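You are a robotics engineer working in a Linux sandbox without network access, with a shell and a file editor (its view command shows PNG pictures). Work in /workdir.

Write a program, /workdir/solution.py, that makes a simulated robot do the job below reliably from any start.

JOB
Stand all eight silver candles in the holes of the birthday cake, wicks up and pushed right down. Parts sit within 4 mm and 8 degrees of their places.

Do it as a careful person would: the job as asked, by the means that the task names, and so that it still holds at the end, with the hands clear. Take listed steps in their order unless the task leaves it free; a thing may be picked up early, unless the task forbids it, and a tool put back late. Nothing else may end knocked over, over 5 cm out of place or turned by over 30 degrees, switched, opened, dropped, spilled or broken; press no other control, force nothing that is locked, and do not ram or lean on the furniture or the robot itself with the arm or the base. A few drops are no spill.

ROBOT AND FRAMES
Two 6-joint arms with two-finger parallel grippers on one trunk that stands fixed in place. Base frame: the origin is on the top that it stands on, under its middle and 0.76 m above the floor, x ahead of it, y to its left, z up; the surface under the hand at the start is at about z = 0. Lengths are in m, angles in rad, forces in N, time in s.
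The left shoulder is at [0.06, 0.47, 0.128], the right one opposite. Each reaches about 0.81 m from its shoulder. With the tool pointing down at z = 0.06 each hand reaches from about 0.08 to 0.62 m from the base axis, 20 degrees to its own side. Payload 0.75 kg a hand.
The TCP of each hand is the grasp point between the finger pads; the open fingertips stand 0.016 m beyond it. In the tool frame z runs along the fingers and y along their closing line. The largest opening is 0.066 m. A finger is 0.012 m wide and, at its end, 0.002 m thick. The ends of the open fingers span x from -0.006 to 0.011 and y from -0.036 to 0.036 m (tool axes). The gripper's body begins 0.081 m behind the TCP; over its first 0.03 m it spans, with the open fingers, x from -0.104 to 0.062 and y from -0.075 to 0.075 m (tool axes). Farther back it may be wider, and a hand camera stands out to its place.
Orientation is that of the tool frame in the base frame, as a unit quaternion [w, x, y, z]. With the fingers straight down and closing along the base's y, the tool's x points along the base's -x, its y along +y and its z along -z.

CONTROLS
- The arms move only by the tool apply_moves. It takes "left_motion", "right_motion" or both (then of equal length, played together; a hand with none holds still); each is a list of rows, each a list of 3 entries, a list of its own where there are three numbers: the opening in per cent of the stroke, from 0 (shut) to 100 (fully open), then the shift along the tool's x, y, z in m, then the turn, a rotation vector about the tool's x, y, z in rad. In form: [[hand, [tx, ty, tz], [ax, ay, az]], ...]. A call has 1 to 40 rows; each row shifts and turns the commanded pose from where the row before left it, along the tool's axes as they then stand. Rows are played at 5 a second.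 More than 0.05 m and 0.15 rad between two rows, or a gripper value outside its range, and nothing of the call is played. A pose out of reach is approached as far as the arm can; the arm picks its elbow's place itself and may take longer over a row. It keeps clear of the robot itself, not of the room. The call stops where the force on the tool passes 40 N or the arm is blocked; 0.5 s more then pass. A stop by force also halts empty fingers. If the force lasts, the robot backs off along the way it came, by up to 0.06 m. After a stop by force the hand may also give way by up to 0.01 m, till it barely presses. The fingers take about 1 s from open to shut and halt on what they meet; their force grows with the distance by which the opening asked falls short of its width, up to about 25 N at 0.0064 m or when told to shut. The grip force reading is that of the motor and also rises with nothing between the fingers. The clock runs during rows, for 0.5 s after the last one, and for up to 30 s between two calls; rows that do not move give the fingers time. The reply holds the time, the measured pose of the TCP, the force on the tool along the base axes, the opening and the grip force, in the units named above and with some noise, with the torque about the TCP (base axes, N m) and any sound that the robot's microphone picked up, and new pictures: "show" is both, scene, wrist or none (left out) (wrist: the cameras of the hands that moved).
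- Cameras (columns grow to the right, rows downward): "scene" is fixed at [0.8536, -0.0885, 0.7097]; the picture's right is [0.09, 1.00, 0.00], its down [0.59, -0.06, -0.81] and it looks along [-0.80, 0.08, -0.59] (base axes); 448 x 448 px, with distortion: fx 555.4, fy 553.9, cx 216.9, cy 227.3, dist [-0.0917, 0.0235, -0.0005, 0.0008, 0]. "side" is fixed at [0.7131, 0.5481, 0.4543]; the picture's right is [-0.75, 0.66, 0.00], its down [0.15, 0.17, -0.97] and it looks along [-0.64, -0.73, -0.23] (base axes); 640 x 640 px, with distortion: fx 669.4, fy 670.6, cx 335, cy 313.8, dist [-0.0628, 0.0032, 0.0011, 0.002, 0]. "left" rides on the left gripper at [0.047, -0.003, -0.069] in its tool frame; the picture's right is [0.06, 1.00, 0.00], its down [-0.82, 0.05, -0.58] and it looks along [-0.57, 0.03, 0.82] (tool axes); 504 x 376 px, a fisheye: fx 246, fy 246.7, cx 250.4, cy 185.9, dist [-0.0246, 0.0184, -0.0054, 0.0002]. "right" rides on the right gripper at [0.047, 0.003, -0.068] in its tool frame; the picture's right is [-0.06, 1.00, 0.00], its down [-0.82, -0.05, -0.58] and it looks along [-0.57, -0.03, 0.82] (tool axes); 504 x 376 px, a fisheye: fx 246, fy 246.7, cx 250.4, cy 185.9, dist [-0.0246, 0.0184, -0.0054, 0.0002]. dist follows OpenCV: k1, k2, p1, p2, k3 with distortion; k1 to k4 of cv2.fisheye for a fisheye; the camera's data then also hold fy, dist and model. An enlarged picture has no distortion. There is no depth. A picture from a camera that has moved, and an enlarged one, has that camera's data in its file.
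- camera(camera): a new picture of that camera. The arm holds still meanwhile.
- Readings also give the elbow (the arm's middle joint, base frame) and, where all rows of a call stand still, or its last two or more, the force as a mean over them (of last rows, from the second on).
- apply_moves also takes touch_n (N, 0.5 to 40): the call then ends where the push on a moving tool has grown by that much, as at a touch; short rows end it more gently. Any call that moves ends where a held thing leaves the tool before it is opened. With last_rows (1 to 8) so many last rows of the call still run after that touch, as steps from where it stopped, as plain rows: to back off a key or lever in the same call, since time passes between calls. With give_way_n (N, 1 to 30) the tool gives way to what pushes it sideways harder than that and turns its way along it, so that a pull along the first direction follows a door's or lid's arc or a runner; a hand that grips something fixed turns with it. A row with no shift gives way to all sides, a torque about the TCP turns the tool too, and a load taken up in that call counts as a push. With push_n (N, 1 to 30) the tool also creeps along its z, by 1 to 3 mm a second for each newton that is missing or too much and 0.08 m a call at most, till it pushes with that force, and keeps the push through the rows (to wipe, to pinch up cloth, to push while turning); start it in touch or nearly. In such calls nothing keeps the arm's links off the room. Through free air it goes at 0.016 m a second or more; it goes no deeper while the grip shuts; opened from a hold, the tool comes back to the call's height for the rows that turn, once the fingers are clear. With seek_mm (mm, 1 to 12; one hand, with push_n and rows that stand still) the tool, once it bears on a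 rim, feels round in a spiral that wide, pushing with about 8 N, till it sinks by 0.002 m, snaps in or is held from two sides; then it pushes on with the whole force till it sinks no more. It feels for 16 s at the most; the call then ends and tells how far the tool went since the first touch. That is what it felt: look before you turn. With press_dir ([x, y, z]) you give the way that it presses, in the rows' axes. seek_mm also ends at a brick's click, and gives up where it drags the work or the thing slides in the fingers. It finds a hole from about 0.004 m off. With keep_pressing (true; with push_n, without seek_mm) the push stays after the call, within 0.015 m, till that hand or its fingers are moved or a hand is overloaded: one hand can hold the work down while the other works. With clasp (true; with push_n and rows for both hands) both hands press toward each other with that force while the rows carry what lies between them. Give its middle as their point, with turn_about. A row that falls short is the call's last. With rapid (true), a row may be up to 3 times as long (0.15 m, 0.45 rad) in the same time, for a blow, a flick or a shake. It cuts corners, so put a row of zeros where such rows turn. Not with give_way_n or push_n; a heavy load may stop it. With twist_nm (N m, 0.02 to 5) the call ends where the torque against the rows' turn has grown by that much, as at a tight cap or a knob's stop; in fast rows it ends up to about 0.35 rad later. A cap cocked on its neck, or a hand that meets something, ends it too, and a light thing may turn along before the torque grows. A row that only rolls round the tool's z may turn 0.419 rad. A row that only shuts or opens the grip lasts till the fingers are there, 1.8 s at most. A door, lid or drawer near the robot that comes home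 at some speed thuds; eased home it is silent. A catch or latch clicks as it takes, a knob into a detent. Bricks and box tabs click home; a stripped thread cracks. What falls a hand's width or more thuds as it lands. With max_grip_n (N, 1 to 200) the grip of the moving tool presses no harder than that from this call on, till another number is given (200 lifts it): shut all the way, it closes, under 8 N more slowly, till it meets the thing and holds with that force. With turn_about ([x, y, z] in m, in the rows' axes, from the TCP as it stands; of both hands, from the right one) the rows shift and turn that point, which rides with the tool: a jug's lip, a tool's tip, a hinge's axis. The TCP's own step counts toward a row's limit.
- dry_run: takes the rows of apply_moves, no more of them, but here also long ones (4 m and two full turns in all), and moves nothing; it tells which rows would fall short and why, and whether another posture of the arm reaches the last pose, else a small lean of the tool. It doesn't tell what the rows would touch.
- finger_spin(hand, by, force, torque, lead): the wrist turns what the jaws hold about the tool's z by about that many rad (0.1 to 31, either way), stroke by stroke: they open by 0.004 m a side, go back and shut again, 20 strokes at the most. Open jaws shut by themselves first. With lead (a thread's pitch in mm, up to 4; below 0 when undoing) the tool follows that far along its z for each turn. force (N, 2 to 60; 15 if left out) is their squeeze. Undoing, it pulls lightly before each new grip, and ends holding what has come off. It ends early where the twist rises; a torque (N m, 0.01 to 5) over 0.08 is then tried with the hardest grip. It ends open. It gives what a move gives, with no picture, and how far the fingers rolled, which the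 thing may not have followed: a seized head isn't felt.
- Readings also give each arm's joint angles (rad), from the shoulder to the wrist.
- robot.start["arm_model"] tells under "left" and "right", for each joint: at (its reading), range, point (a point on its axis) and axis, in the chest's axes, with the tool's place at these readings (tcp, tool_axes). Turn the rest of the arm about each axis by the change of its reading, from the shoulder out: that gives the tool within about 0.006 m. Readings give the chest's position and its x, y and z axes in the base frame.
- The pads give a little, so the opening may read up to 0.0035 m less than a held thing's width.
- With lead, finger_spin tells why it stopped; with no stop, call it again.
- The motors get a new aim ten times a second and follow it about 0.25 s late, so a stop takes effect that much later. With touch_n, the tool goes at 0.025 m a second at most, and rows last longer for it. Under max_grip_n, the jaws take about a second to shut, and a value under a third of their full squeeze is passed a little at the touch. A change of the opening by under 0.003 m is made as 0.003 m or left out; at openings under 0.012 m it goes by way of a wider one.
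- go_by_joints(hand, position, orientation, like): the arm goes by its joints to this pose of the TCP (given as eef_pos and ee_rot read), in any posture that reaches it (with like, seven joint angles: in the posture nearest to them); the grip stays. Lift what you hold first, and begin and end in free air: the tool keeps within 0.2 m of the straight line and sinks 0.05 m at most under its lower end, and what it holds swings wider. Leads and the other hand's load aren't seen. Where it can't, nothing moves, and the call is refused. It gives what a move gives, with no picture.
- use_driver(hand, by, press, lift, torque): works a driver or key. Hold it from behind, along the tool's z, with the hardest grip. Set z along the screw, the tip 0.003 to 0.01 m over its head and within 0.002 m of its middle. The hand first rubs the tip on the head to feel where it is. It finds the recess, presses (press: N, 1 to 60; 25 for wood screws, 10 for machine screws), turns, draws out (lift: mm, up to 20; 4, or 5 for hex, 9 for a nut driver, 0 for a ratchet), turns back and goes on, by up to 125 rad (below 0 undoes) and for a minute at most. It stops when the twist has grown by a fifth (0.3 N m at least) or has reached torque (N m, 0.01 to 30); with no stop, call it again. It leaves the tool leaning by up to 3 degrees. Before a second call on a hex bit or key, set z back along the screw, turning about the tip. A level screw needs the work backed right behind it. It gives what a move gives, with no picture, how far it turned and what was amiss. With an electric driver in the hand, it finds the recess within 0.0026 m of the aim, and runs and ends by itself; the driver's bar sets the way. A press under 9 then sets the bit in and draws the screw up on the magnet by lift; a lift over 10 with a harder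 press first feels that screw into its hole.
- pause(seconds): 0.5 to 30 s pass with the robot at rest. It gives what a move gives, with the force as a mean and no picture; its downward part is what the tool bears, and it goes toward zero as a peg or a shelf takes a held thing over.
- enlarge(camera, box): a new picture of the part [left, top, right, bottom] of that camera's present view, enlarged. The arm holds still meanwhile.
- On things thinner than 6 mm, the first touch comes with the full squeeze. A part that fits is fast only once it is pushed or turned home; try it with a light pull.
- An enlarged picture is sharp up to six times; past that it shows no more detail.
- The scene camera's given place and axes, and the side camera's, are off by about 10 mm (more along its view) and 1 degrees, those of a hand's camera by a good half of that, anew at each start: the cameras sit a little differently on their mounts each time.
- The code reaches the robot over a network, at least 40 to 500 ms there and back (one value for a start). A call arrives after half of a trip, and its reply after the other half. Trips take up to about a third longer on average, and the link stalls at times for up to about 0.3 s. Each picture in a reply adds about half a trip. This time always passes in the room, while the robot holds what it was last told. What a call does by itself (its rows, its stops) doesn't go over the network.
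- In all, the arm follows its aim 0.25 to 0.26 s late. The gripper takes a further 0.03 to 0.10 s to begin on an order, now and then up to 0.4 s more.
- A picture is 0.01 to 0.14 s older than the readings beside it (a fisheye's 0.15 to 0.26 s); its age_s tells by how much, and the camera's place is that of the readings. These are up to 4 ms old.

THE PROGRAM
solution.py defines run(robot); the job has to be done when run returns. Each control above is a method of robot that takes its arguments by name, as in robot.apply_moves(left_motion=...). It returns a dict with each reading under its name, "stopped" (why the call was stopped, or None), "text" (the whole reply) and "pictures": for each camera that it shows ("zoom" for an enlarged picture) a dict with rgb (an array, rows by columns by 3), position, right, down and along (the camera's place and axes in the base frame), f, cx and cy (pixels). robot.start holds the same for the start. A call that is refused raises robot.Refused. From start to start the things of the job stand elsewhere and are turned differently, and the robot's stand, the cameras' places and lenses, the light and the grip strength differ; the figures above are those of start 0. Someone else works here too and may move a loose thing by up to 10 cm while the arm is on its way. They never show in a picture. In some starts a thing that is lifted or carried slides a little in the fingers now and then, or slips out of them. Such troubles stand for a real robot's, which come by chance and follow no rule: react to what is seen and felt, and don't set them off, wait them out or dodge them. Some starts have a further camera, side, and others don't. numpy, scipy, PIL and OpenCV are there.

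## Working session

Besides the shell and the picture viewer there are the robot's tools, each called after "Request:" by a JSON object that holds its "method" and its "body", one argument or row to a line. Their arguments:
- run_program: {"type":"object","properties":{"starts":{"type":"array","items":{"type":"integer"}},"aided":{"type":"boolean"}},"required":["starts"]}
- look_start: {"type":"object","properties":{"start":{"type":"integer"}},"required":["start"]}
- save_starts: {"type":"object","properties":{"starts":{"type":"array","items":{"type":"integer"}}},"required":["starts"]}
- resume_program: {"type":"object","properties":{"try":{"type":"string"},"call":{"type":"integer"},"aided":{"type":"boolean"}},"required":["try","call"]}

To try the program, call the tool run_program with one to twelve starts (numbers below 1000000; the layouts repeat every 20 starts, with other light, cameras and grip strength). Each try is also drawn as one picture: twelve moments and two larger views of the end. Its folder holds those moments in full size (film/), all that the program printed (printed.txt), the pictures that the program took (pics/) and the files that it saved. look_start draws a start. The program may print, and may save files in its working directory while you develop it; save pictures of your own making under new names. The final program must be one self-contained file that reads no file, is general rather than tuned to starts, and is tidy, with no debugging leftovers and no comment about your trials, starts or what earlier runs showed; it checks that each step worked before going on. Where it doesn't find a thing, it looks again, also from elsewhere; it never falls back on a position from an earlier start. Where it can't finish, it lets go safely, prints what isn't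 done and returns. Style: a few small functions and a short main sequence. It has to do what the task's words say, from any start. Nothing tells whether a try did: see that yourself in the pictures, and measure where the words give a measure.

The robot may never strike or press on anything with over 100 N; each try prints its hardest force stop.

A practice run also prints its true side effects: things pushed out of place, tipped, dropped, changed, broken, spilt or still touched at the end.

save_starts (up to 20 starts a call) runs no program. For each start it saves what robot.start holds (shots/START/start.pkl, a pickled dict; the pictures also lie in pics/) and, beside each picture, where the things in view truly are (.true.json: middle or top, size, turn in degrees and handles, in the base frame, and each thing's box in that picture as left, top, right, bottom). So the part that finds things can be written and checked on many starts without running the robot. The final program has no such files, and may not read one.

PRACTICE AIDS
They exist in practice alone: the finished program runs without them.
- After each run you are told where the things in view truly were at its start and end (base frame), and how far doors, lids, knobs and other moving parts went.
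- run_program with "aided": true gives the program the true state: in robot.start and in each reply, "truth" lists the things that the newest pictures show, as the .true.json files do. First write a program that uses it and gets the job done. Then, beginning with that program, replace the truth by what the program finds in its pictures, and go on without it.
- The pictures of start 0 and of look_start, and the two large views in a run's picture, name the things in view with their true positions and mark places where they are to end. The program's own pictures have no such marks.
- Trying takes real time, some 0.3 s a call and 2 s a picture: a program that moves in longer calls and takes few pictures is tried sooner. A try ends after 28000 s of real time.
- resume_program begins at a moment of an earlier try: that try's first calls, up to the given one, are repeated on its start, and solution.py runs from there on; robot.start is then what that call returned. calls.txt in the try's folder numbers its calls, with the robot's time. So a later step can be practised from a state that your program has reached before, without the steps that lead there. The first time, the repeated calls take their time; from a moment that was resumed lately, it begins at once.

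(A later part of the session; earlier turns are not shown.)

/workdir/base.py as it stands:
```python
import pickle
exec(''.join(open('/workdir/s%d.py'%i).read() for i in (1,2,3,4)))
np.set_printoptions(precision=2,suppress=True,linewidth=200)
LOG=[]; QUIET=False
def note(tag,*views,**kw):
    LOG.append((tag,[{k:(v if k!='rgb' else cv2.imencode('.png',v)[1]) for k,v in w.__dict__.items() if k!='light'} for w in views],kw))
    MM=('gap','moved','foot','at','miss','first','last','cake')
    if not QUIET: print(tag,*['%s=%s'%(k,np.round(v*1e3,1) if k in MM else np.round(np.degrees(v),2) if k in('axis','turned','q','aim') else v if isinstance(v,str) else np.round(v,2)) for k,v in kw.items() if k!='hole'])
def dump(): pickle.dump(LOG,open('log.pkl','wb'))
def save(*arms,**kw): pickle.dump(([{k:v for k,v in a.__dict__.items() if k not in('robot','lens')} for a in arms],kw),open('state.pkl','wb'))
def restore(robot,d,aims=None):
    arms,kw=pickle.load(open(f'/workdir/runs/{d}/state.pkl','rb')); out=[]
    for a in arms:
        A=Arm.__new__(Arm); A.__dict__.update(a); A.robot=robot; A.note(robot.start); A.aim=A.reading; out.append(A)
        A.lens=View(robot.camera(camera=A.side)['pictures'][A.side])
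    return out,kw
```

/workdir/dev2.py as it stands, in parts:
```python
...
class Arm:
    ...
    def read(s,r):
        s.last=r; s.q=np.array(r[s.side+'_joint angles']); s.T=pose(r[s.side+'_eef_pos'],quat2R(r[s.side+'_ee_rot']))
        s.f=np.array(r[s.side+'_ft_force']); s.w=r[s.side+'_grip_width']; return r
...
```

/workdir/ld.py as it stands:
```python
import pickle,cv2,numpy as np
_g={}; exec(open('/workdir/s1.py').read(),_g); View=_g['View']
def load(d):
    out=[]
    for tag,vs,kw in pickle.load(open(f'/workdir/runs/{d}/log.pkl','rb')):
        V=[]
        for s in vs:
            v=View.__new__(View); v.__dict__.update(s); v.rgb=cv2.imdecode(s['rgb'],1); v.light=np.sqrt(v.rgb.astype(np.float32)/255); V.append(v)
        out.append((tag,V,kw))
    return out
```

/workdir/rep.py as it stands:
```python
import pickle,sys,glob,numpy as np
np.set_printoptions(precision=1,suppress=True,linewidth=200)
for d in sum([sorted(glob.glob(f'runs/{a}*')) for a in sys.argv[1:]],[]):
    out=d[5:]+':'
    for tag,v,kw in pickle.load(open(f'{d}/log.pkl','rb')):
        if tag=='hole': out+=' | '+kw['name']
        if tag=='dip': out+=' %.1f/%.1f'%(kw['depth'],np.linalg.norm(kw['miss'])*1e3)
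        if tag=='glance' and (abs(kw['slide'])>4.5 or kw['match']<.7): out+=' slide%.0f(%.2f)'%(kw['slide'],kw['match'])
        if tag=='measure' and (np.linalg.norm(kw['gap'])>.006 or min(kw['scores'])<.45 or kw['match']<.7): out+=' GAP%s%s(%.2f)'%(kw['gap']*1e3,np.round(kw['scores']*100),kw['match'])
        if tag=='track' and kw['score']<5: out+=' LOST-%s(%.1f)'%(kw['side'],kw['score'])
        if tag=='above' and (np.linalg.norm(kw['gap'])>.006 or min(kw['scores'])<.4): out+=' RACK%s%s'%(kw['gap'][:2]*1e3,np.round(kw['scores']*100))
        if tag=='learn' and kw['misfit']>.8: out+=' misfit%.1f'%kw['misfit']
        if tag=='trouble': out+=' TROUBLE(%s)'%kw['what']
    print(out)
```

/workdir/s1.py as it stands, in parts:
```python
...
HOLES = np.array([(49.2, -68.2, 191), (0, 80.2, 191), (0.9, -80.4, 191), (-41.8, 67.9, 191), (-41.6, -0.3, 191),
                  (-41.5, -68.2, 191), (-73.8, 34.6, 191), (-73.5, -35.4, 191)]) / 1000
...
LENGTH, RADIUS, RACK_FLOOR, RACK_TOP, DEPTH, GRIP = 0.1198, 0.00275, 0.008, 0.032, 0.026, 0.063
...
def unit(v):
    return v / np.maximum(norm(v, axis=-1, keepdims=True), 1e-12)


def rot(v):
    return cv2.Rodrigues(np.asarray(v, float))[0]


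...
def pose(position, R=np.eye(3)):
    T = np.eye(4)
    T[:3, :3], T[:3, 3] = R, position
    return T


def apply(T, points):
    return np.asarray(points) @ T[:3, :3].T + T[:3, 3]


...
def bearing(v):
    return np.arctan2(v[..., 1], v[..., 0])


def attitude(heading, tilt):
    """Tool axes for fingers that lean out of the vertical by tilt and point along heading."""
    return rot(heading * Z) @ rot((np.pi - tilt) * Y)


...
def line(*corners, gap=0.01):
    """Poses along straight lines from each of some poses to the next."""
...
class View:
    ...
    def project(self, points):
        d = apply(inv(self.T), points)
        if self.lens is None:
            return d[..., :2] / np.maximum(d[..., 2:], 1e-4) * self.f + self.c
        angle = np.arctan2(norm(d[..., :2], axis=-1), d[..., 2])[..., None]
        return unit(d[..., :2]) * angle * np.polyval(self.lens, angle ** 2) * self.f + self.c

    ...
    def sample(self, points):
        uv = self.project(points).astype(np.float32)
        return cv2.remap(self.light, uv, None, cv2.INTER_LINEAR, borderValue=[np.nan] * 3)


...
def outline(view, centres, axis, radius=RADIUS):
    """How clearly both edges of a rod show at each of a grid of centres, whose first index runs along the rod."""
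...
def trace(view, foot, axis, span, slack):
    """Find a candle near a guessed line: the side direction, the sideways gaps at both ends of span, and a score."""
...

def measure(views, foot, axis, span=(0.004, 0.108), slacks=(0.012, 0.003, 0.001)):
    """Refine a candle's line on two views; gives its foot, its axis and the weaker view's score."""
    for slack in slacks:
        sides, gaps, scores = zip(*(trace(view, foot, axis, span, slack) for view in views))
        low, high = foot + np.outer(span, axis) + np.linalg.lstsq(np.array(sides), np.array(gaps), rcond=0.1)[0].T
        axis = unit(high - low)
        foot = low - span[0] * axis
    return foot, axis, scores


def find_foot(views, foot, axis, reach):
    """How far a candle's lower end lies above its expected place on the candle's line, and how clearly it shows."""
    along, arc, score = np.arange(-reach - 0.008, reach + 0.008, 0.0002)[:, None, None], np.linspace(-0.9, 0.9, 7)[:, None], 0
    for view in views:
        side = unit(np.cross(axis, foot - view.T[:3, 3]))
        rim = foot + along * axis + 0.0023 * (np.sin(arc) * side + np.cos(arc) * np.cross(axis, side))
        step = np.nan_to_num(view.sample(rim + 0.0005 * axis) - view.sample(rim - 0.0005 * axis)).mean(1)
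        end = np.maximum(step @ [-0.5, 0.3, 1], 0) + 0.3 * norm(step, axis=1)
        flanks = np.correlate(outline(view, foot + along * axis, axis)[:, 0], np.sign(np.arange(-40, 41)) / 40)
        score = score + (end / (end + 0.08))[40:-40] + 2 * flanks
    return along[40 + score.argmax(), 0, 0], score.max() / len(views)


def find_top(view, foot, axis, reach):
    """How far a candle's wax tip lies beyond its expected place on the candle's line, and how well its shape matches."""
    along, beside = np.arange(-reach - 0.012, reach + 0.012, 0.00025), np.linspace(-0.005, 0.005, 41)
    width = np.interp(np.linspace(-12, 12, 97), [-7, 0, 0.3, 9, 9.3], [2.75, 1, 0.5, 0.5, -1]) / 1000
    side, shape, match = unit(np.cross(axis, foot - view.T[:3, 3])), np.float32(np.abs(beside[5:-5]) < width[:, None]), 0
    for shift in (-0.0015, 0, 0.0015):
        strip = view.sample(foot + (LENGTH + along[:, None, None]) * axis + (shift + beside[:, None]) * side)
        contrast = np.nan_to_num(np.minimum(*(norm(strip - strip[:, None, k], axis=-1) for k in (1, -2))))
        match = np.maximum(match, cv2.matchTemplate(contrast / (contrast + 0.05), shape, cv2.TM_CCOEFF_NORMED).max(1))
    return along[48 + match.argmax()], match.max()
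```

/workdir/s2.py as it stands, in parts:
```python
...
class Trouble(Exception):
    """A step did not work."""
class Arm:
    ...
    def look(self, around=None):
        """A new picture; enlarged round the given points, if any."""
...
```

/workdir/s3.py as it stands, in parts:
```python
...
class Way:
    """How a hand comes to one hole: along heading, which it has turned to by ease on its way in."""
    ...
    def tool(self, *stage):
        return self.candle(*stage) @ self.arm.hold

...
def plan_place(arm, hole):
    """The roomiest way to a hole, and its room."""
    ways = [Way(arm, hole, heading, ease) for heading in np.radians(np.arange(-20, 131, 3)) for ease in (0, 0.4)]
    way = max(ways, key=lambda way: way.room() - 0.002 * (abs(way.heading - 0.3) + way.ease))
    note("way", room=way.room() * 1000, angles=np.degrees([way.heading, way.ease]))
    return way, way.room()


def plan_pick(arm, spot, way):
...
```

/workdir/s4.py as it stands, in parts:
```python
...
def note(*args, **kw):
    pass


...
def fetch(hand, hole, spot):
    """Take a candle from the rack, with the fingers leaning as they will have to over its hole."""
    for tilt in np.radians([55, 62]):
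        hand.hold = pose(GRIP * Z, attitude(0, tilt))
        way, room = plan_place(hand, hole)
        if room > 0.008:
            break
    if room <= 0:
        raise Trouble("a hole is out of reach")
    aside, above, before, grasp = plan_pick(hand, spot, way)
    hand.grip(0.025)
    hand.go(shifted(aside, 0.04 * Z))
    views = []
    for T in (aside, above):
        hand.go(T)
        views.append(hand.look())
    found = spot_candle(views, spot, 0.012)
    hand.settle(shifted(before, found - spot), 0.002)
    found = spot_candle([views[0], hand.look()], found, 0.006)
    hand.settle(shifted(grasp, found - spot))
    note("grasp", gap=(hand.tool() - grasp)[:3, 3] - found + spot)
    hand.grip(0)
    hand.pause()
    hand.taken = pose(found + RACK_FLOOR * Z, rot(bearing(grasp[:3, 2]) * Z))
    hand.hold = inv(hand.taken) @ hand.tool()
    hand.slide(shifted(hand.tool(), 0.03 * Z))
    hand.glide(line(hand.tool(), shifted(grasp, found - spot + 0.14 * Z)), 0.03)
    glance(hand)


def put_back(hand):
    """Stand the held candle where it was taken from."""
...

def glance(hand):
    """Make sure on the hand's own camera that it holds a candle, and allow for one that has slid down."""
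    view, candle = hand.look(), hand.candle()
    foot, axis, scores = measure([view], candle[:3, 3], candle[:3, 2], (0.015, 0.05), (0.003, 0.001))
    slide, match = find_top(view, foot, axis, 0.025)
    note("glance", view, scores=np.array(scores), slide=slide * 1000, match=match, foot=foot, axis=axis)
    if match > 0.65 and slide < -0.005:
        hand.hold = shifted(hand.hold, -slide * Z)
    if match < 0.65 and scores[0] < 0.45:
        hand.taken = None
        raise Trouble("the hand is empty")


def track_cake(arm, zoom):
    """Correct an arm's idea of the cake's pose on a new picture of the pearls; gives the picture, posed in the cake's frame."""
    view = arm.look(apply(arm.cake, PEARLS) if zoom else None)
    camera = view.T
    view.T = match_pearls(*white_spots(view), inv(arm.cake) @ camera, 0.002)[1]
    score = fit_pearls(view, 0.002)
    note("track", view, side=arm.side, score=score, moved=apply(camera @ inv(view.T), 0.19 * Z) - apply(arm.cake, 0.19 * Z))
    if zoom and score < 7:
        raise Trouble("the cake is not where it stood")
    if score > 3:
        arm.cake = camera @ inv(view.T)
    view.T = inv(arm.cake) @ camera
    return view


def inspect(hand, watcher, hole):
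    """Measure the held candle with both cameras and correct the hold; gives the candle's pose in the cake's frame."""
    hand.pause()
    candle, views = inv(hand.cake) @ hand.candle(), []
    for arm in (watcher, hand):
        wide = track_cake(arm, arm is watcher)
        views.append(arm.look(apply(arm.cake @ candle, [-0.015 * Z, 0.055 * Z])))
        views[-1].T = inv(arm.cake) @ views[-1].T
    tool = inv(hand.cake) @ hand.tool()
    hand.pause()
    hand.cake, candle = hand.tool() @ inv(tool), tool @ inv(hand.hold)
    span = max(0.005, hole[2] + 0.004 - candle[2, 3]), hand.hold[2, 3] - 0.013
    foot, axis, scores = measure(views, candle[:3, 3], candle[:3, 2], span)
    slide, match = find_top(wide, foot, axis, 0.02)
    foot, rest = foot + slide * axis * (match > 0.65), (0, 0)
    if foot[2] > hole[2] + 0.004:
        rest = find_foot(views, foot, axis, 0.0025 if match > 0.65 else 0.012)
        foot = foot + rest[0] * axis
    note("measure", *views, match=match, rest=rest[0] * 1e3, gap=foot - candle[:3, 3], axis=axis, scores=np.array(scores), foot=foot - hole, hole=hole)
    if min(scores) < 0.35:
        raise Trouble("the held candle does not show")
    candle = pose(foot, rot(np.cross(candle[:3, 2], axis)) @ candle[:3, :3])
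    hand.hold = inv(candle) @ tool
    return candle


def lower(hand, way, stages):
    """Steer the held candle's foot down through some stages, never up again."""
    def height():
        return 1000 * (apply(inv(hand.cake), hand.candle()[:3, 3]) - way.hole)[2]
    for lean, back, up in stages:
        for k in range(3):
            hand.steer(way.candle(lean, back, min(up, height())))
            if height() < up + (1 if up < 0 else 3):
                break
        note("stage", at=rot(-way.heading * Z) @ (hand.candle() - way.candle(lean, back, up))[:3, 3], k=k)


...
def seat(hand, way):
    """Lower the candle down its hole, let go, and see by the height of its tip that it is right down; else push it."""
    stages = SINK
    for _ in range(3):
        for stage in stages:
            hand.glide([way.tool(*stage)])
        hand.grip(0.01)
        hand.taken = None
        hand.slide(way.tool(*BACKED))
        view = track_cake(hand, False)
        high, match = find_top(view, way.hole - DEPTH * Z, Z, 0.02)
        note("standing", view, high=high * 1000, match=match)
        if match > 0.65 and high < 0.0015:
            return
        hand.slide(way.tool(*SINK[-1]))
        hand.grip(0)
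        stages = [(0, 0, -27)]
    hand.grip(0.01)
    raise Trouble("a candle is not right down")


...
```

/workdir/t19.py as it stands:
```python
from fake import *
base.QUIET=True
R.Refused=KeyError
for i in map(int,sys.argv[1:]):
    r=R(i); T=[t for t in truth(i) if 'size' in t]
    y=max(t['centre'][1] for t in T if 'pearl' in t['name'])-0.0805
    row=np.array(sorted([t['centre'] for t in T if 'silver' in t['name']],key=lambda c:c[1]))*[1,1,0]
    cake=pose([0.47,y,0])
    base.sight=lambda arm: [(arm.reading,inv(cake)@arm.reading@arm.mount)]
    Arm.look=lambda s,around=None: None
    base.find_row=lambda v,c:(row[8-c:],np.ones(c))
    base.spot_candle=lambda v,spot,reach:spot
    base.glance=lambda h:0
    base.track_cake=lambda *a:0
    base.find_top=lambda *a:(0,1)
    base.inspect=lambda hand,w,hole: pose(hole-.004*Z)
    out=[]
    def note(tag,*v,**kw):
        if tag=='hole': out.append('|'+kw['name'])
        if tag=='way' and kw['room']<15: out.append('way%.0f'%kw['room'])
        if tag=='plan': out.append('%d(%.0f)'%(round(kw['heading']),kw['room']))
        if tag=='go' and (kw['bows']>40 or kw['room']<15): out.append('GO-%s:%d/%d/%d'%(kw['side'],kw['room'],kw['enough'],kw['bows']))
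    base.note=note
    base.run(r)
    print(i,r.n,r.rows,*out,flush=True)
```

```bash
cd /workdir && cat t22.py && python - <<'E'
import pickle,numpy as np
np.set_printoptions(precision=2,suppress=True,linewidth=200)
for s in (34,35):
    L=pickle.load(open(f'runs/033_start{s}/log.pkl','rb'))
    n=0;g=0
    for tag,v,kw in L:
        if tag=='hole': print(kw['name'])
        if tag=='glance': print('   glance',g,kw['scores'],'%.1f %.2f'%(kw['slide'],kw['match']));g+=1
        if tag=='measure':
            print('  ',n,kw['gap']*1e3,np.degrees(kw['axis'][:2]),kw['scores'],'%.2f %.1f'%(kw['match'],kw['rest']),kw['foot']*1e3); n+=1
E
```

```text
import sys
from ld import *
# run:tag:index[:view] ...
ims=[]
for a in sys.argv[3:]:
    r,tag,i,*k=a.split(':'); L=[e for e in load(r) if e[0]==tag][int(i)]; v=L[1][int(k[0]) if k else 0]
    print(a,{k:(np.round(x,3) if not isinstance(x,str) else x) for k,x in L[2].items()})
    h=int(sys.argv[2]); im=cv2.resize(v.rgb,(int(v.rgb.shape[1]*h/v.rgb.shape[0]),h),interpolation=cv2.INTER_CUBIC); ims.append(im)
c=int(sys.argv[1]); W=max(i.shape[1] for i in ims); ims=[np.pad(i,((0,0),(0,W-i.shape[1]),(0,0))) for i in ims]
while len(ims)%c: ims.append(0*ims[0])
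cv2.imwrite('viz/a.png',np.vstack([np.hstack(ims[i:i+c]) for i in range(0,len(ims),c)])[...,::-1])
H
   glance 0 [0.61] -2.0 0.87
   glance 1 [0.66] -3.2 0.91
   0 [ 0.85  3.1  -0.72] [  6.27 -16.43] [0.71 0.72] 0.89 0.3 [ 1.29  2.56 13.25]
   1 [-0.51  0.73  0.46] [  6.72 -11.73] [0.63 0.67] 0.89 0.0 [-0.68  0.88 -4.89]
G
   glance 2 [0.63] -2.0 0.91
   glance 3 [0.6] -2.5 0.92
   2 [ 0.7  -0.31 -1.28] [-16.66  -5.19] [0.72 0.71] 0.90 1.1 [ 5.07 -2.04 15.53]
   3 [ 1.81  1.04 -0.05] [-13.35  -4.83] [0.64 0.67] 0.91 0.0 [ 0.73  0.3  -6.03]
F
   glance 4 [0.59] 1.5 0.90
   glance 5 [0.63] 1.0 0.90
   4 [-0.35  1.11 -1.38] [-18.38  -5.12] [0.59 0.57] 0.90 0.7 [ 4.89 -3.51 20.58]
   5 [0.12 0.09 0.29] [-11.47  -5.94] [0.63 0.61] 0.90 0.0 [ 0.22  0.54 -2.86]
E
   glance 6 [0.73] -2.2 0.91
   glance 7 [0.63] -2.5 0.92
   6 [ 1.19 -0.43 -1.09] [-16.05  -5.32] [0.59 0.65] 0.90 -0.1 [ 3.91 -2.   18.47]
   7 [1.84 0.22 0.37] [-12.75  -4.19] [0.64 0.63] 0.92 0.0 [ 0.33  0.82 -5.04]
D
   glance 8 [0.58] -1.0 0.89
   glance 9 [0.61] -2.0 0.90
   8 [ 1.44 -1.7  -1.34] [-17.23  -5.17] [0.67 0.74] 0.90 0.7 [ 7.41 -7.46 18.38]
   9 [ 1.02  0.25 -0.04] [-11.58  -4.52] [0.67 0.61] 0.90 0.0 [ 0.22  0.61 -3.92]
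C
   glance 10 [0.65] -0.2 0.86
   glance 11 [0.6] -0.7 0.91
   10 [  6.6  -10.75  -2.89] [-18.59  -3.05] [0.54 0.67] 0.55 -3.8 [ 11.4  -15.61  18.17]
   11 [-2.99  9.6   2.43] [-11.45  -5.73] [0.67 0.63] 0.90 0.0 [-5.11  8.9   0.36]
   12 [0.71 0.4  1.45] [-17.65  -5.24] [0.58 0.71] 0.90 0.9 [ 2.24 -0.34 17.98]
   13 [ 1.86  0.46 -0.34] [-13.21  -5.59] [0.63 0.63] 0.90 0.0 [ 0.78  0.25 -4.18]
B
   glance 12 [0.69] -2.2 0.82
   glance 13 [0.61] -2.7 0.92
   14 [ 0.62  1.49 -1.36] [-16.05  -5.68] [0.69 0.69] 0.89 0.9 [ 3.43  0.57 17.94]
   15 [1.84 0.24 0.13] [-13.59  -4.62] [0.65 0.63] 0.90 0.0 [ 0.37  0.74 -3.77]
A
   glance 14 [0.66] -1.7 0.81
   glance 15 [0.63] -2.5 0.91
   16 [ 1.06  0.37 -1.16] [-16.86  -4.92] [0.6  0.69] 0.90 0.3 [ 4.2  -1.28 20.89]
   17 [1.79 0.79 0.11] [-11.51  -4.72] [0.67 0.69] 0.90 0.0 [ 0.52  0.16 -4.68]
H
   glance 0 [0.63] 0.0 0.83
   glance 1 [0.65] 0.8 0.89
   0 [ 0.57  0.34 -0.97] [  7.75 -15.72] [0.71 0.69] 0.89 1.3 [ 2.45  0.84 15.27]
   1 [-0.62  2.31 -1.1 ] [  5.16 -13.39] [0.65 0.64] 0.87 0.0 [-0.87  1.4  -8.04]
G
   glance 2 [0.7] -1.0 0.89
   glance 3 [0.57] -1.2 0.89
   2 [-0.66 -0.62 -1.62] [-16.31  -6.  ] [0.72 0.66] 0.89 0.7 [ 4.05  0.1  17.82]
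   3 [ 1.19  0.92 -0.22] [-10.58  -5.48] [0.62 0.6 ] 0.92 0.0 [ 0.1   0.38 -3.97]
F
   glance 4 [0.67] -1.2 0.89
   glance 5 [0.55] -1.2 0.90
   4 [-1.58  4.17  0.52] [-16.34  -5.24] [0.55 0.63] 0.60 0.6 [ 0.27 -2.07 20.17]
   5 [-0.8  -6.29  0.11] [-7.86 -2.05] [0.6  0.57] 0.91 0.0 [-1.87 -5.26  0.55]
   6 [-0.1   0.24  0.62] [-16.25  -4.71] [0.58 0.56] 0.87 1.1 [ 2.87 -0.54 12.9 ]
   7 [ 2.41  1.19 -0.17] [-13.84  -5.35] [0.63 0.6 ] 0.89 0.0 [ 0.84  0.73 -5.04]
E
   glance 6 [0.48] -1.7 0.87
   glance 7 [0.55] -2.0 0.88
   8 [ 2.61  0.89 -8.25] [-16.85  -3.57] [0.62 0.61] 0.66 2.3 [ 4.61 -0.12 11.49]
   9 [-1.23 -0.42  7.14] [-11.88  -4.85] [0.63 0.58] 0.89 0.0 [-3.45 -0.95  3.1 ]
   10 [ 0.29 -0.08 -0.13] [-16.5   -3.94] [0.6  0.64] 0.64 -0.2 [ 2.12 -0.69 17.79]
   11 [1.06 1.31 1.06] [-10.39  -6.75] [0.6  0.63] 0.91 0.0 [-0.04  0.6  -4.18]
D
   glance 8 [0.58] -1.2 0.87
   glance 9 [0.58] -1.5 0.90
   12 [ 0.26  0.52 -1.24] [-16.42  -5.57] [0.68 0.67] 0.89 -0.3 [ 2.11  0.08 18.86]
   13 [ 1.04 -0.23 -0.09] [-11.02  -3.8 ] [0.66 0.59] 0.92 0.0 [ 0.26 -0.25 -4.35]
C
   glance 10 [0.64] -1.5 0.88
   glance 11 [0.51] -1.7 0.90
   14 [-0.58  1.25 -0.91] [-16.13  -5.56] [0.61 0.68] 0.88 0.7 [ 4.62 -4.87 17.16]
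   15 [ 2.71 -0.37 -0.29] [-12.56  -3.67] [0.63 0.63] 0.90 0.0 [ 0.77 -0.4  -5.36]
B
   glance 12 [0.63] -1.5 0.83
   glance 13 [0.57] -1.5 0.89
   16 [ 0.16  1.23 -1.15] [-16.17  -5.46] [0.66 0.7 ] 0.87 0.5 [ 1.03 -0.39 20.88]
   17 [1.03 0.46 0.2 ] [-10.07  -3.74] [0.64 0.58] 0.91 0.0 [-0.04  0.12 -3.66]
A
   glance 14 [0.62] 0.8 0.85
   glance 15 [0.58] 0.5 0.91
   18 [1.08 1.78 0.25] [-18.03  -6.02] [0.64 0.67] 0.91 0.5 [ 2.8  -0.22 20.98]
   19 [ 1.13  0.46 -0.24] [-12.31  -5.05] [0.67 0.67] 0.89 0.0 [ 0.4   0.24 -4.33]
```

```bash
cd /workdir && cat > t24.py <<'E'
import sys
from ld import *
# run:index ... draws measured line on both measure views and the holder's wide view
rows=[]
for a in sys.argv[1:]:
    r,i=a.split(':'); L=load(r); k=[j for j,e in enumerate(L) if e[0]=='measure'][int(i)]
    _,V,kw=L[k]; V=V+[L[k-1][1][0]]; foot=kw['foot']+kw['hole']; ims=[]
    for n,v in enumerate(V):
        s=420/v.rgb.shape[0]; im=cv2.resize(v.rgb,None,fx=s,fy=s,interpolation=cv2.INTER_CUBIC)
        for f,c in ((foot,(0,255,0)),(foot-kw['gap'],(255,0,0))):
            for t in (0,.015,.03,.045,.12):
                p=(v.project(f+t*kw['axis'])+.5)*s-.5; cv2.circle(im,tuple(int(x) for x in p),2,c,-1)
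        ims.append(im)
    rows.append(np.hstack(ims))
W=max(i.shape[1] for i in rows)
cv2.imwrite('viz/a.png',np.vstack([np.pad(i,((0,0),(0,W-i.shape[1]),(0,0))) for i in rows])[...,::-1])
E
python t24.py 033_start34:10 033_start35:4 033_start35:8
```

```text
(no output)
```

View /workdir/viz/a.png

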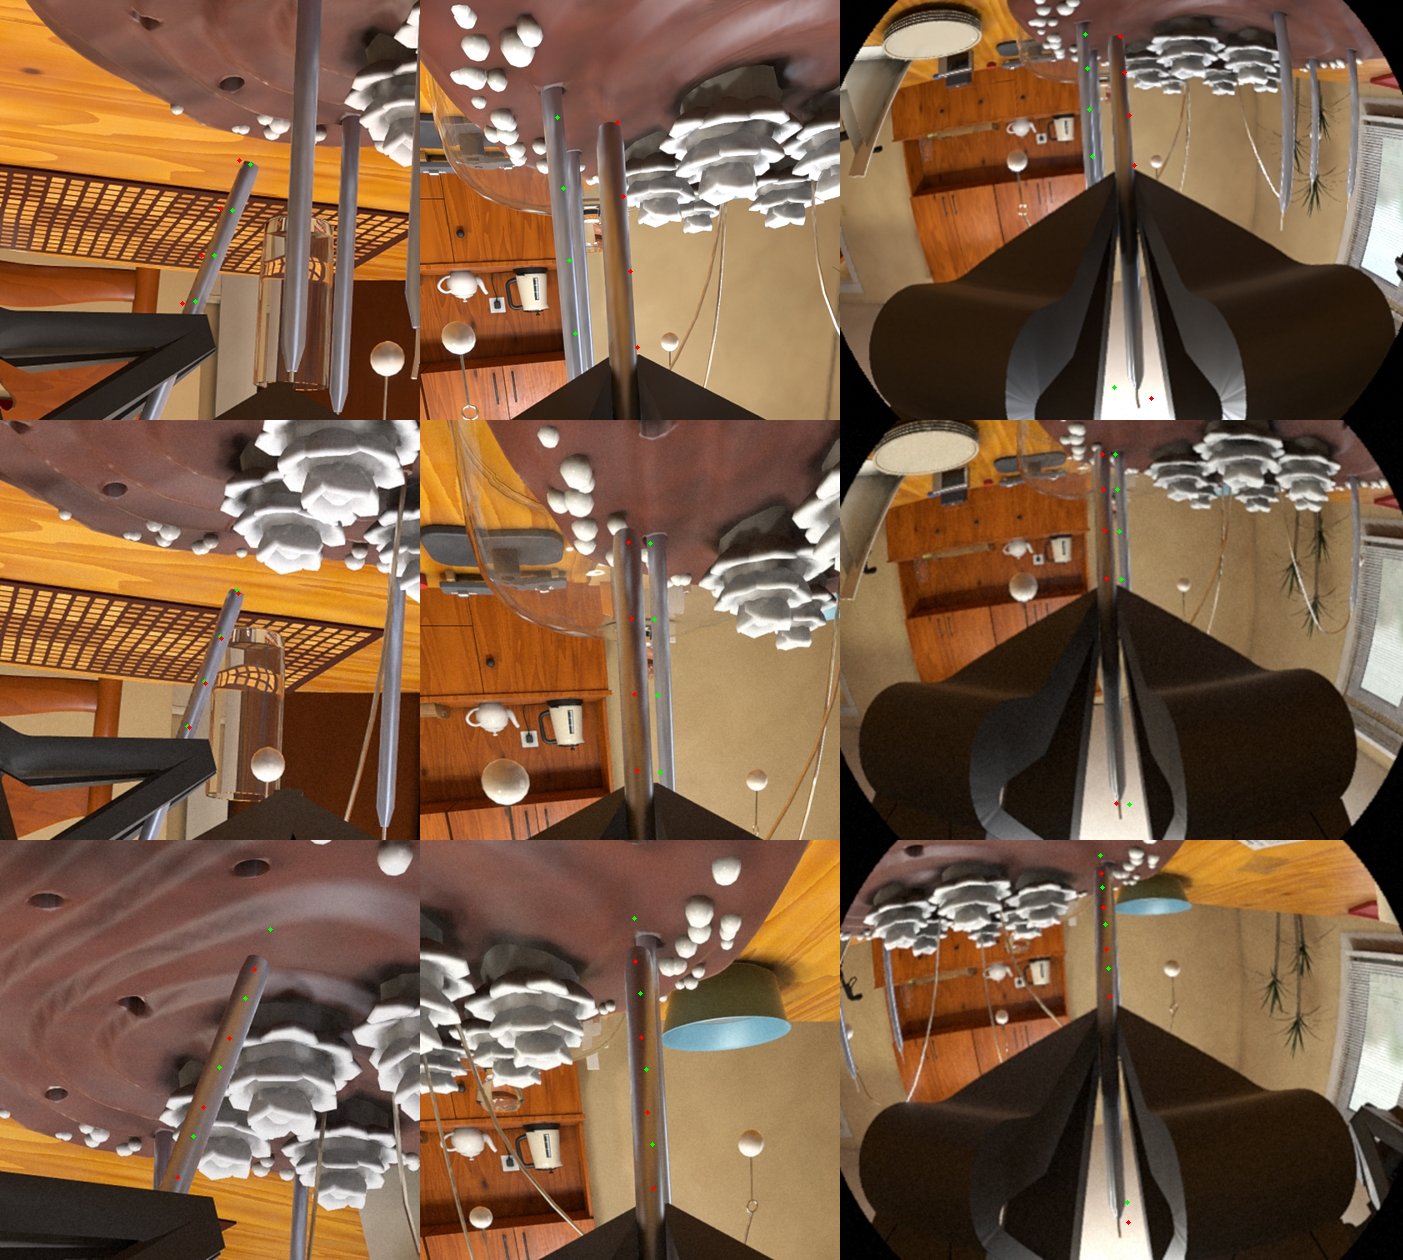

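```bash
cd /workdir && cat > t25.py <<'E'
import sys,glob,pickle
from base import *
from ld import load
def foot_curve(views, foot, axis, reach):
    along, arc, score = np.arange(-reach - 0.008, reach + 0.008, 0.0002)[:, None, None], np.linspace(-0.9, 0.9, 7)[:, None], []
    for view in views:
        side = unit(np.cross(axis, foot - view.T[:3, 3]))
        rim = foot + along * axis + 0.0023 * (np.sin(arc) * side + np.cos(arc) * np.cross(axis, side))
        step = np.nan_to_num(view.sample(rim + 0.0005 * axis) - view.sample(rim - 0.0005 * axis)).mean(1)
        end = np.maximum(step @ [-0.5, 0.3, 1], 0) + 0.3 * norm(step, axis=1)
        flanks = np.correlate(outline(view, foot + along * axis, axis)[:, 0], np.sign(np.arange(-40, 41)) / 40)
        score.append((end / (end + 0.08))[40:-40] + 2 * flanks)
    return along[40:-40, 0, 0], np.mean(score,0)
out=[]
for d in sorted(glob.glob('runs/03[23]*')+glob.glob('runs/029*')):
    L=load(d[5:]); s=''
    for k,(tag,V,kw) in enumerate(L):
        if tag=='hole': name=kw['name']
        if tag=='measure' and kw['foot'][2]>.006:
            foot=kw['foot']+kw['hole']
            a,c=foot_curve(V,foot,kw['axis'],.02)
            near=np.abs(a)<.001; far=np.abs(a)>.002
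            s+=' %s%.0f/%.0f'%(name,c[near].max()*10,c[far].max()*10)+('!%.0f'%(a[c.argmax()]*1e3) if not near[c.argmax()] else '')
    print(d[5:],s)
E
python t25.py
```

```text
029_start20  H15/10 H16/10 H17/11 G17/10 F13/12 E16/12 D16/15 C16/10 B13/10 A13/9
029_start24  H17/12 H16/12 G17/11 F13/8 E12/9 E13/10 D16/12 C15/10 B13/11 B13/10 A14/10
032_start21  H17/11 G15/10 F15/11 E11/8 D16/11 C17/11 B13/8 A15/10
032_start22  H16/13 G18/12 F14/11 E13/10 D17/11 C16/11 B15/10 A16/10
032_start23  H14/10 G18/14 F16/11 E11/9 D18/15 C16/11 B14/10 A17/13
032_start26  H15/12 G15/10 F14/9 E13/8 D14/9 C15/10 B14/11 A14/10
032_start27  G17/12 G13/11 F15/9 E14/10 D16/10 C15/11 B15/10 A15/10
032_start29  H16/11 G17/10 F16/11 E15/11 D15/10 C16/10 B14/10 A16/12
032_start30  H16/9 G16/12 F13/11 E11/8 D16/10 C15/9 B14/9 A13/11
032_start31  H16/12 G18/13 F15/10 E12/9 D16/12 C17/11 B14/10 A16/13
033_start33  H13/9 G12/9 F12/8 E13/9 D17/11 C15/11 B12/9 A14/10
033_start34  H15/9 G18/13 F13/9 E14/11 D15/11 C11/7 C16/11 B14/9 A14/10
033_start35  H16/8 G15/10 F15/12 F14/10 E3/13!7 E13/9 D15/10 C16/10 B14/9 A14/10
033_start36  H18/14 G16/12 F15/11 E17/13 D15/10 C14/10 B14/11
```

```bash
cd /workdir && cat > t26.py <<'E'
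import sys,glob,pickle
from base import *
np.set_printoptions(precision=1)
for d in sorted(glob.glob('runs/033*')):
    L=pickle.load(open(d+'/log.pkl','rb')); G=[];M=[]
    for tag,V,kw in L:
        if tag in('glance','measure'):
            T=V[-1]['T']; foot=kw['foot']+kw.get('hole',0)
            p=apply(inv(T),foot+np.outer([.015,.05],kw['axis']))
            # lateral offset from the nominal mid-plane
            n=np.array([.998,-.05,-.03]); (G if tag=='glance' else M).append(p@n*1e3)
    G=np.array(G);M=np.array(M)
    print(d);print(' g lo',G[:,0]);print(' g hi',G[:,1]);print(' m lo',M[:,0]);print(' m hi',M[:,1])
E
python t26.py
```

```text
runs/033_start33
 g lo [4.7 4.2 4.2 4.6 4.1 5.  3.7 4.6 4.2 4.1 3.7 3.7 3.5 3.4 4.3 4.1]
 g hi [4.2 4.3 4.3 4.2 4.6 4.3 4.2 3.9 4.2 4.1 4.1 4.3 4.2 4.3 4.2 4.3]
 m lo [4.4 5.3 4.4 4.1 5.  4.4 4.5 4.6 4.3 4.1 3.8 3.6 3.9 4.4 4.6 4.5]
 m hi [4.6 4.7 4.3 4.4 4.4 4.3 4.4 4.5 4.5 4.4 4.4 4.3 4.3 4.3 4.4 4.5]
runs/033_start34
 g lo [-0.3 -1.  -0.1 -0.1 -1.1 -1.  -0.  -0.3 -0.3 -0.2 -0.6 -0.3 -0.7 -0.8 -0.5 -1.2]
 g hi [-0.5 -0.5 -0.6 -0.7 -0.8 -0.8 -0.6 -0.6 -0.6 -0.7 -0.7 -0.8 -0.7 -0.6 -0.6 -0.5]
 m lo [ -0.9  -0.7  -0.    0.2  -0.8  -0.7  -0.1  -0.4  -0.3  -0.4 -10.7  -1.   -0.8  -1.   -0.3  -0.5  -0.9  -0.8]
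 m hi [-0.4 -0.4 -0.4 -0.5 -0.7 -0.4 -0.6 -0.6 -0.5 -0.4 -9.5 -0.6 -0.4 -0.5 -0.5 -0.4 -0.5 -0.6]
runs/033_start35
 g lo [-5.3 -5.6 -4.7 -5.3 -5.6 -5.7 -5.7 -6.1 -5.  -5.3 -5.  -4.9 -6.  -6.1 -5.3 -5.5]
 g hi [-5.7 -5.8 -5.7 -5.7 -5.7 -5.9 -5.9 -5.7 -5.9 -5.7 -5.5 -5.8 -5.8 -5.7 -5.5 -5.6]
 m lo [-5.3 -5.7 -5.  -4.7 -1.  -6.2 -6.  -5.8 -5.5 -5.4 -5.3 -5.2 -5.1 -5.6 -5.  -6.1 -5.6 -5.5 -5.4 -5.5]
 m hi [-5.4 -5.3 -5.6 -5.6 -1.3 -5.6 -5.7 -5.7 -4.4 -4.7 -4.1 -5.7 -5.5 -5.6 -5.5 -5.8 -5.7 -5.5 -5.5 -5.6]
runs/033_start36
 g lo [2.6 2.3 1.8 1.5 2.6 2.3 3.2 2.9 1.1 1.  0.8 0.6 1.7 1.1]
 g hi [1.7 1.6 1.7 1.6 1.6 1.7 1.8 1.7 1.6 1.6 1.6 1.6 1.6 1.7]
 m lo [2.2 2.7 1.6 1.4 2.3 1.8 3.  2.8 1.1 0.4 1.2 1.5 1.2 0.9]
 m hi [1.7 1.8 1.9 1.7 1.8 1.9 1.9 2.  1.9 1.6 1.7 1.8 1.9 1.7]
```

```bash
cd /workdir && python - <<'E'
import re
def sub(f,a,b):
    s=open(f).read(); assert s.count(a)==1,(f,a,s.count(a)); open(f,'w').write(s.replace(a,b))
sub('s1.py','''def measure(views, foot, axis, span=(0.004, 0.108), slacks=(0.012, 0.003, 0.001)):
    """Refine a candle's line on two views; gives its foot, its axis and the weaker view's score."""
    for slack in slacks:
        sides, gaps, scores = zip(*(trace(view, foot, axis, span, slack) for view in views))
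        low, high = foot + np.outer(span, axis) + np.linalg.lstsq(np.array(sides), np.array(gaps), rcond=0.1)[0].T
        axis = unit(high - low)
        foot = low - span[0] * axis
    return foot, axis, scores
''','''def measure(views, slacks, candle, span):
    """Refine a candle's pose on some views, searching so far to its sides in each; gives it and the weakest score."""
    foot, axis = candle[:3, 3], candle[:3, 2]
    for share in (1, 0.3, 0.1):
        sides, gaps, scores = zip(*(trace(view, foot, axis, span, share * slack) for view, slack in zip(views, slacks)))
        low, high = foot + np.outer(span, axis) + np.linalg.lstsq(np.array(sides), np.array(gaps), rcond=0.1)[0].T
        axis = unit(high - low)
        foot = low - span[0] * axis
    return pose(foot, rot(np.cross(candle[:3, 2], axis)) @ candle[:3, :3]), min(scores)
''')
sub('s1.py','''def find_foot(views, foot, axis, reach):
    """How far a candle's lower end lies above its expected place on the candle's line, and how clearly it shows."""
''','''def find_foot(views, candle, reach=0.015):
    """How far a candle's lower end lies above its expected place on the candle's line."""
    foot, axis = candle[:3, 3], candle[:3, 2]
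''')
sub('s1.py','''    return along[40 + score.argmax(), 0, 0], score.max() / len(views)''','''    return along[40 + score.argmax(), 0, 0]''')
sub('s1.py','''def find_top(view, foot, axis, reach):
    """How far a candle's wax tip lies beyond its expected place on the candle's line, and how well its shape matches."""
''','''def find_top(view, candle, reach=0.022):
    """How far a candle's wax tip lies beyond its expected place on the candle's line, and how well its shape matches."""
    foot, axis = candle[:3, 3], candle[:3, 2]
''')
sub('s3.py','''    way = max(ways, key=lambda way: way.room() - 0.002 * (abs(way.heading - 0.3) + way.ease))
''','''    def merit(way):
        apart = np.abs(bearing(HOLES - hole) - way.heading).min(initial=0.17)
        return way.room() + 0.0005 * (2 * apart - abs(way.heading - 0.3) - way.ease)
    way = max(ways, key=merit)
''')
sub('s3.py','''    """The roomiest way to a hole, and its room."""
    ways = [Way(arm, hole, heading, ease) for heading in np.radians(np.arange(-20, 131, 3)) for ease in (0, 0.4)]
    def merit(way):
        apart = np.abs(bearing(HOLES - hole) - way.heading).min(initial=0.17)
        return way.room() + 0.0005 * (2 * apart - abs(way.heading - 0.3) - way.ease)
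    way = max(ways, key=merit)
''','''    """The roomiest way to a hole, if possible with no other candle right behind it, and its room."""
    def merit(way):
        apart = np.abs(bearing(HOLES - hole) - way.heading).min(initial=0.17)
        return way.room() + 0.0005 * (2 * apart - abs(way.heading - 0.3) - way.ease)
    way = max((Way(arm, hole, heading, ease) for heading in np.radians(np.arange(-20, 121, 3)) for ease in (0, 0.4)), key=merit)
''')
sub('s4.py','''    for tilt in np.radians([55, 62]):
        hand.hold = pose(GRIP * Z, attitude(0, tilt))
        way, room = plan_place(hand, hole)
        if room > 0.008:
            break
''','''    for tilt, enough in ((55, 0.008), (62, 0.003), (69, 0)):
        hand.hold = pose(GRIP * Z, attitude(0, np.radians(tilt)))
        way, room = plan_place(hand, hole)
        if room > enough:
            break
''')
sub('s4.py','''    glance(hand)


def put_back''','''    glance(hand, 0.005)


def put_back''')
s=open('s4.py').read()
a=s.index('def glance(hand)'); b=s.index('def track_cake')
s=s[:a]+'''def glance(hand, slack=0.002):
    """Make sure on the hand's own camera that it holds a candle, and correct the hold as far as that view tells."""
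    view = hand.look()
    candle, score = measure([view], [slack], hand.candle(), (0.015, 0.05))
    slide, match = find_top(view, candle)
    note("glance", view, score=score, slide=slide * 1000, match=match, candle=candle, gap=(candle - hand.candle())[:3, 3])
    if match < 0.7 and score < 0.45:
        hand.taken = None
        raise Trouble("the hand is empty")
    hand.hold = inv(candle @ pose(min(slide, 0) * (match > 0.7) * Z)) @ hand.tool()


'''+s[b:]
a=s.index('    hand.cake, candle = hand.tool() @ inv(tool)'); b=s.index('def lower(')
s=s[:a]+'''    hand.cake, guess = hand.tool() @ inv(tool), tool @ inv(hand.hold)
    height = guess[2, 3] - hole[2]
    candle, score = measure(views, (0.012, 0.0015), guess, (max(0.005, 0.004 - height), hand.hold[2, 3] - 0.013))
    slide, match = (find_foot(views, candle), 1) if height > 0.006 else find_top(wide, candle)
    candle = candle @ pose(slide * (match > 0.7) * Z)
    note("measure", *views, match=match, slide=slide * 1e3, gap=(candle - guess)[:3, 3], axis=candle[:3, 2], score=score, foot=candle[:3, 3] - hole, hole=hole)
    if score < 0.35:
        raise Trouble("the held candle does not show")
    hand.hold = inv(candle) @ tool
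    return candle


'''+s[b:]
s=s.replace('find_top(view, way.hole - DEPTH * Z, Z, 0.02)','find_top(view, pose(way.hole - DEPTH * Z))')
open('s4.py','w').write(s)
s=open('rep.py').read()
s=s.replace("min(kw['scores'])<.45 or kw['match']<.7): out+=' GAP%s%s(%.2f)'%(kw['gap']*1e3,np.round(kw['scores']*100),kw['match'])","kw['score']<.45 or kw['match']<.75): out+=' GAP%s%.2f(%.2f)'%(kw['gap']*1e3,kw['score'],kw['match'])")
s=s.replace("if tag=='trouble'","if tag=='standing' and (kw['match']<.72 or abs(kw['high']+2)>2): out+=' STAND%.1f(%.2f)'%(kw['high'],kw['match'])\n        if tag=='trouble'")
open('rep.py','w').write(s)
s=open('t19.py').read().replace('base.glance=lambda h:0','base.glance=lambda *h:0'); open('t19.py','w').write(s)
E
grep -n "standing" -r /dev/null; python - <<'E'
import pickle,glob,numpy as np
for d in sorted(glob.glob('/workdir/runs/033*')+glob.glob('/workdir/runs/032*')):
    L=pickle.load(open(d+'/log.pkl','rb'))
    print(d[-7:],*['%.1f(%.2f)'%(kw['high'],kw['match']) for t,v,kw in L if t=='standing'])
E
```

```text
start21 -1.7(0.87) 1.0(0.75) -1.5(0.81) 0.0(0.77) -3.0(0.83) -1.7(0.78) -1.0(0.81) -2.5(0.68)
start22 -4.0(0.84) -2.2(0.80) -2.5(0.86) -0.7(0.82) -1.7(0.85) -2.5(0.79) -2.5(0.83) -2.5(0.79)
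start23 -1.5(0.87) -1.7(0.83) -1.7(0.87) -0.7(0.84) -2.0(0.85) -1.7(0.80) -1.7(0.85) -2.5(0.81)
start26 -0.2(0.80) -2.2(0.81) -4.5(0.47) -1.7(0.82) -2.5(0.87) -2.7(0.81) -2.5(0.86) -2.5(0.78)
start27 -3.0(0.82) -1.7(0.87) -2.5(0.87) -1.7(0.81) -1.5(0.85) -2.5(0.84) -2.0(0.84) -2.5(0.81)
start29 -2.2(0.85) -1.7(0.82) -2.0(0.84) -1.2(0.79) -2.0(0.82) -2.2(0.80) -1.5(0.86) -2.2(0.76)
start30 -4.5(0.62) -2.5(0.81) -2.2(0.83) 4.0(0.56) -2.0(0.80) -2.7(0.77) -3.7(0.56) -2.5(0.75)
start31 0.3(0.86) -1.7(0.83) -1.7(0.84) -1.2(0.84) -1.7(0.85) -2.5(0.83) -0.7(0.55) -2.7(0.84)
start33 -2.0(0.86) -1.7(0.81) -2.5(0.85) -1.2(0.81) -1.7(0.84) -2.0(0.80) -1.5(0.83) -3.0(0.82)
start34 -2.2(0.56) -2.7(0.86) -1.5(0.86) -1.5(0.89) -1.2(0.87) -1.5(0.85) -2.0(0.83) -1.2(0.84) -2.5(0.84)
start35 -3.5(0.84) -1.2(0.83) -3.0(0.83) -1.2(0.84) -2.2(0.87) -3.0(0.82) -2.0(0.86) -2.5(0.82)
start36 -2.2(0.87) -2.5(0.88) -1.2(0.83) -2.0(0.84) -1.7(0.86) -2.2(0.87) -2.2(0.84)
```

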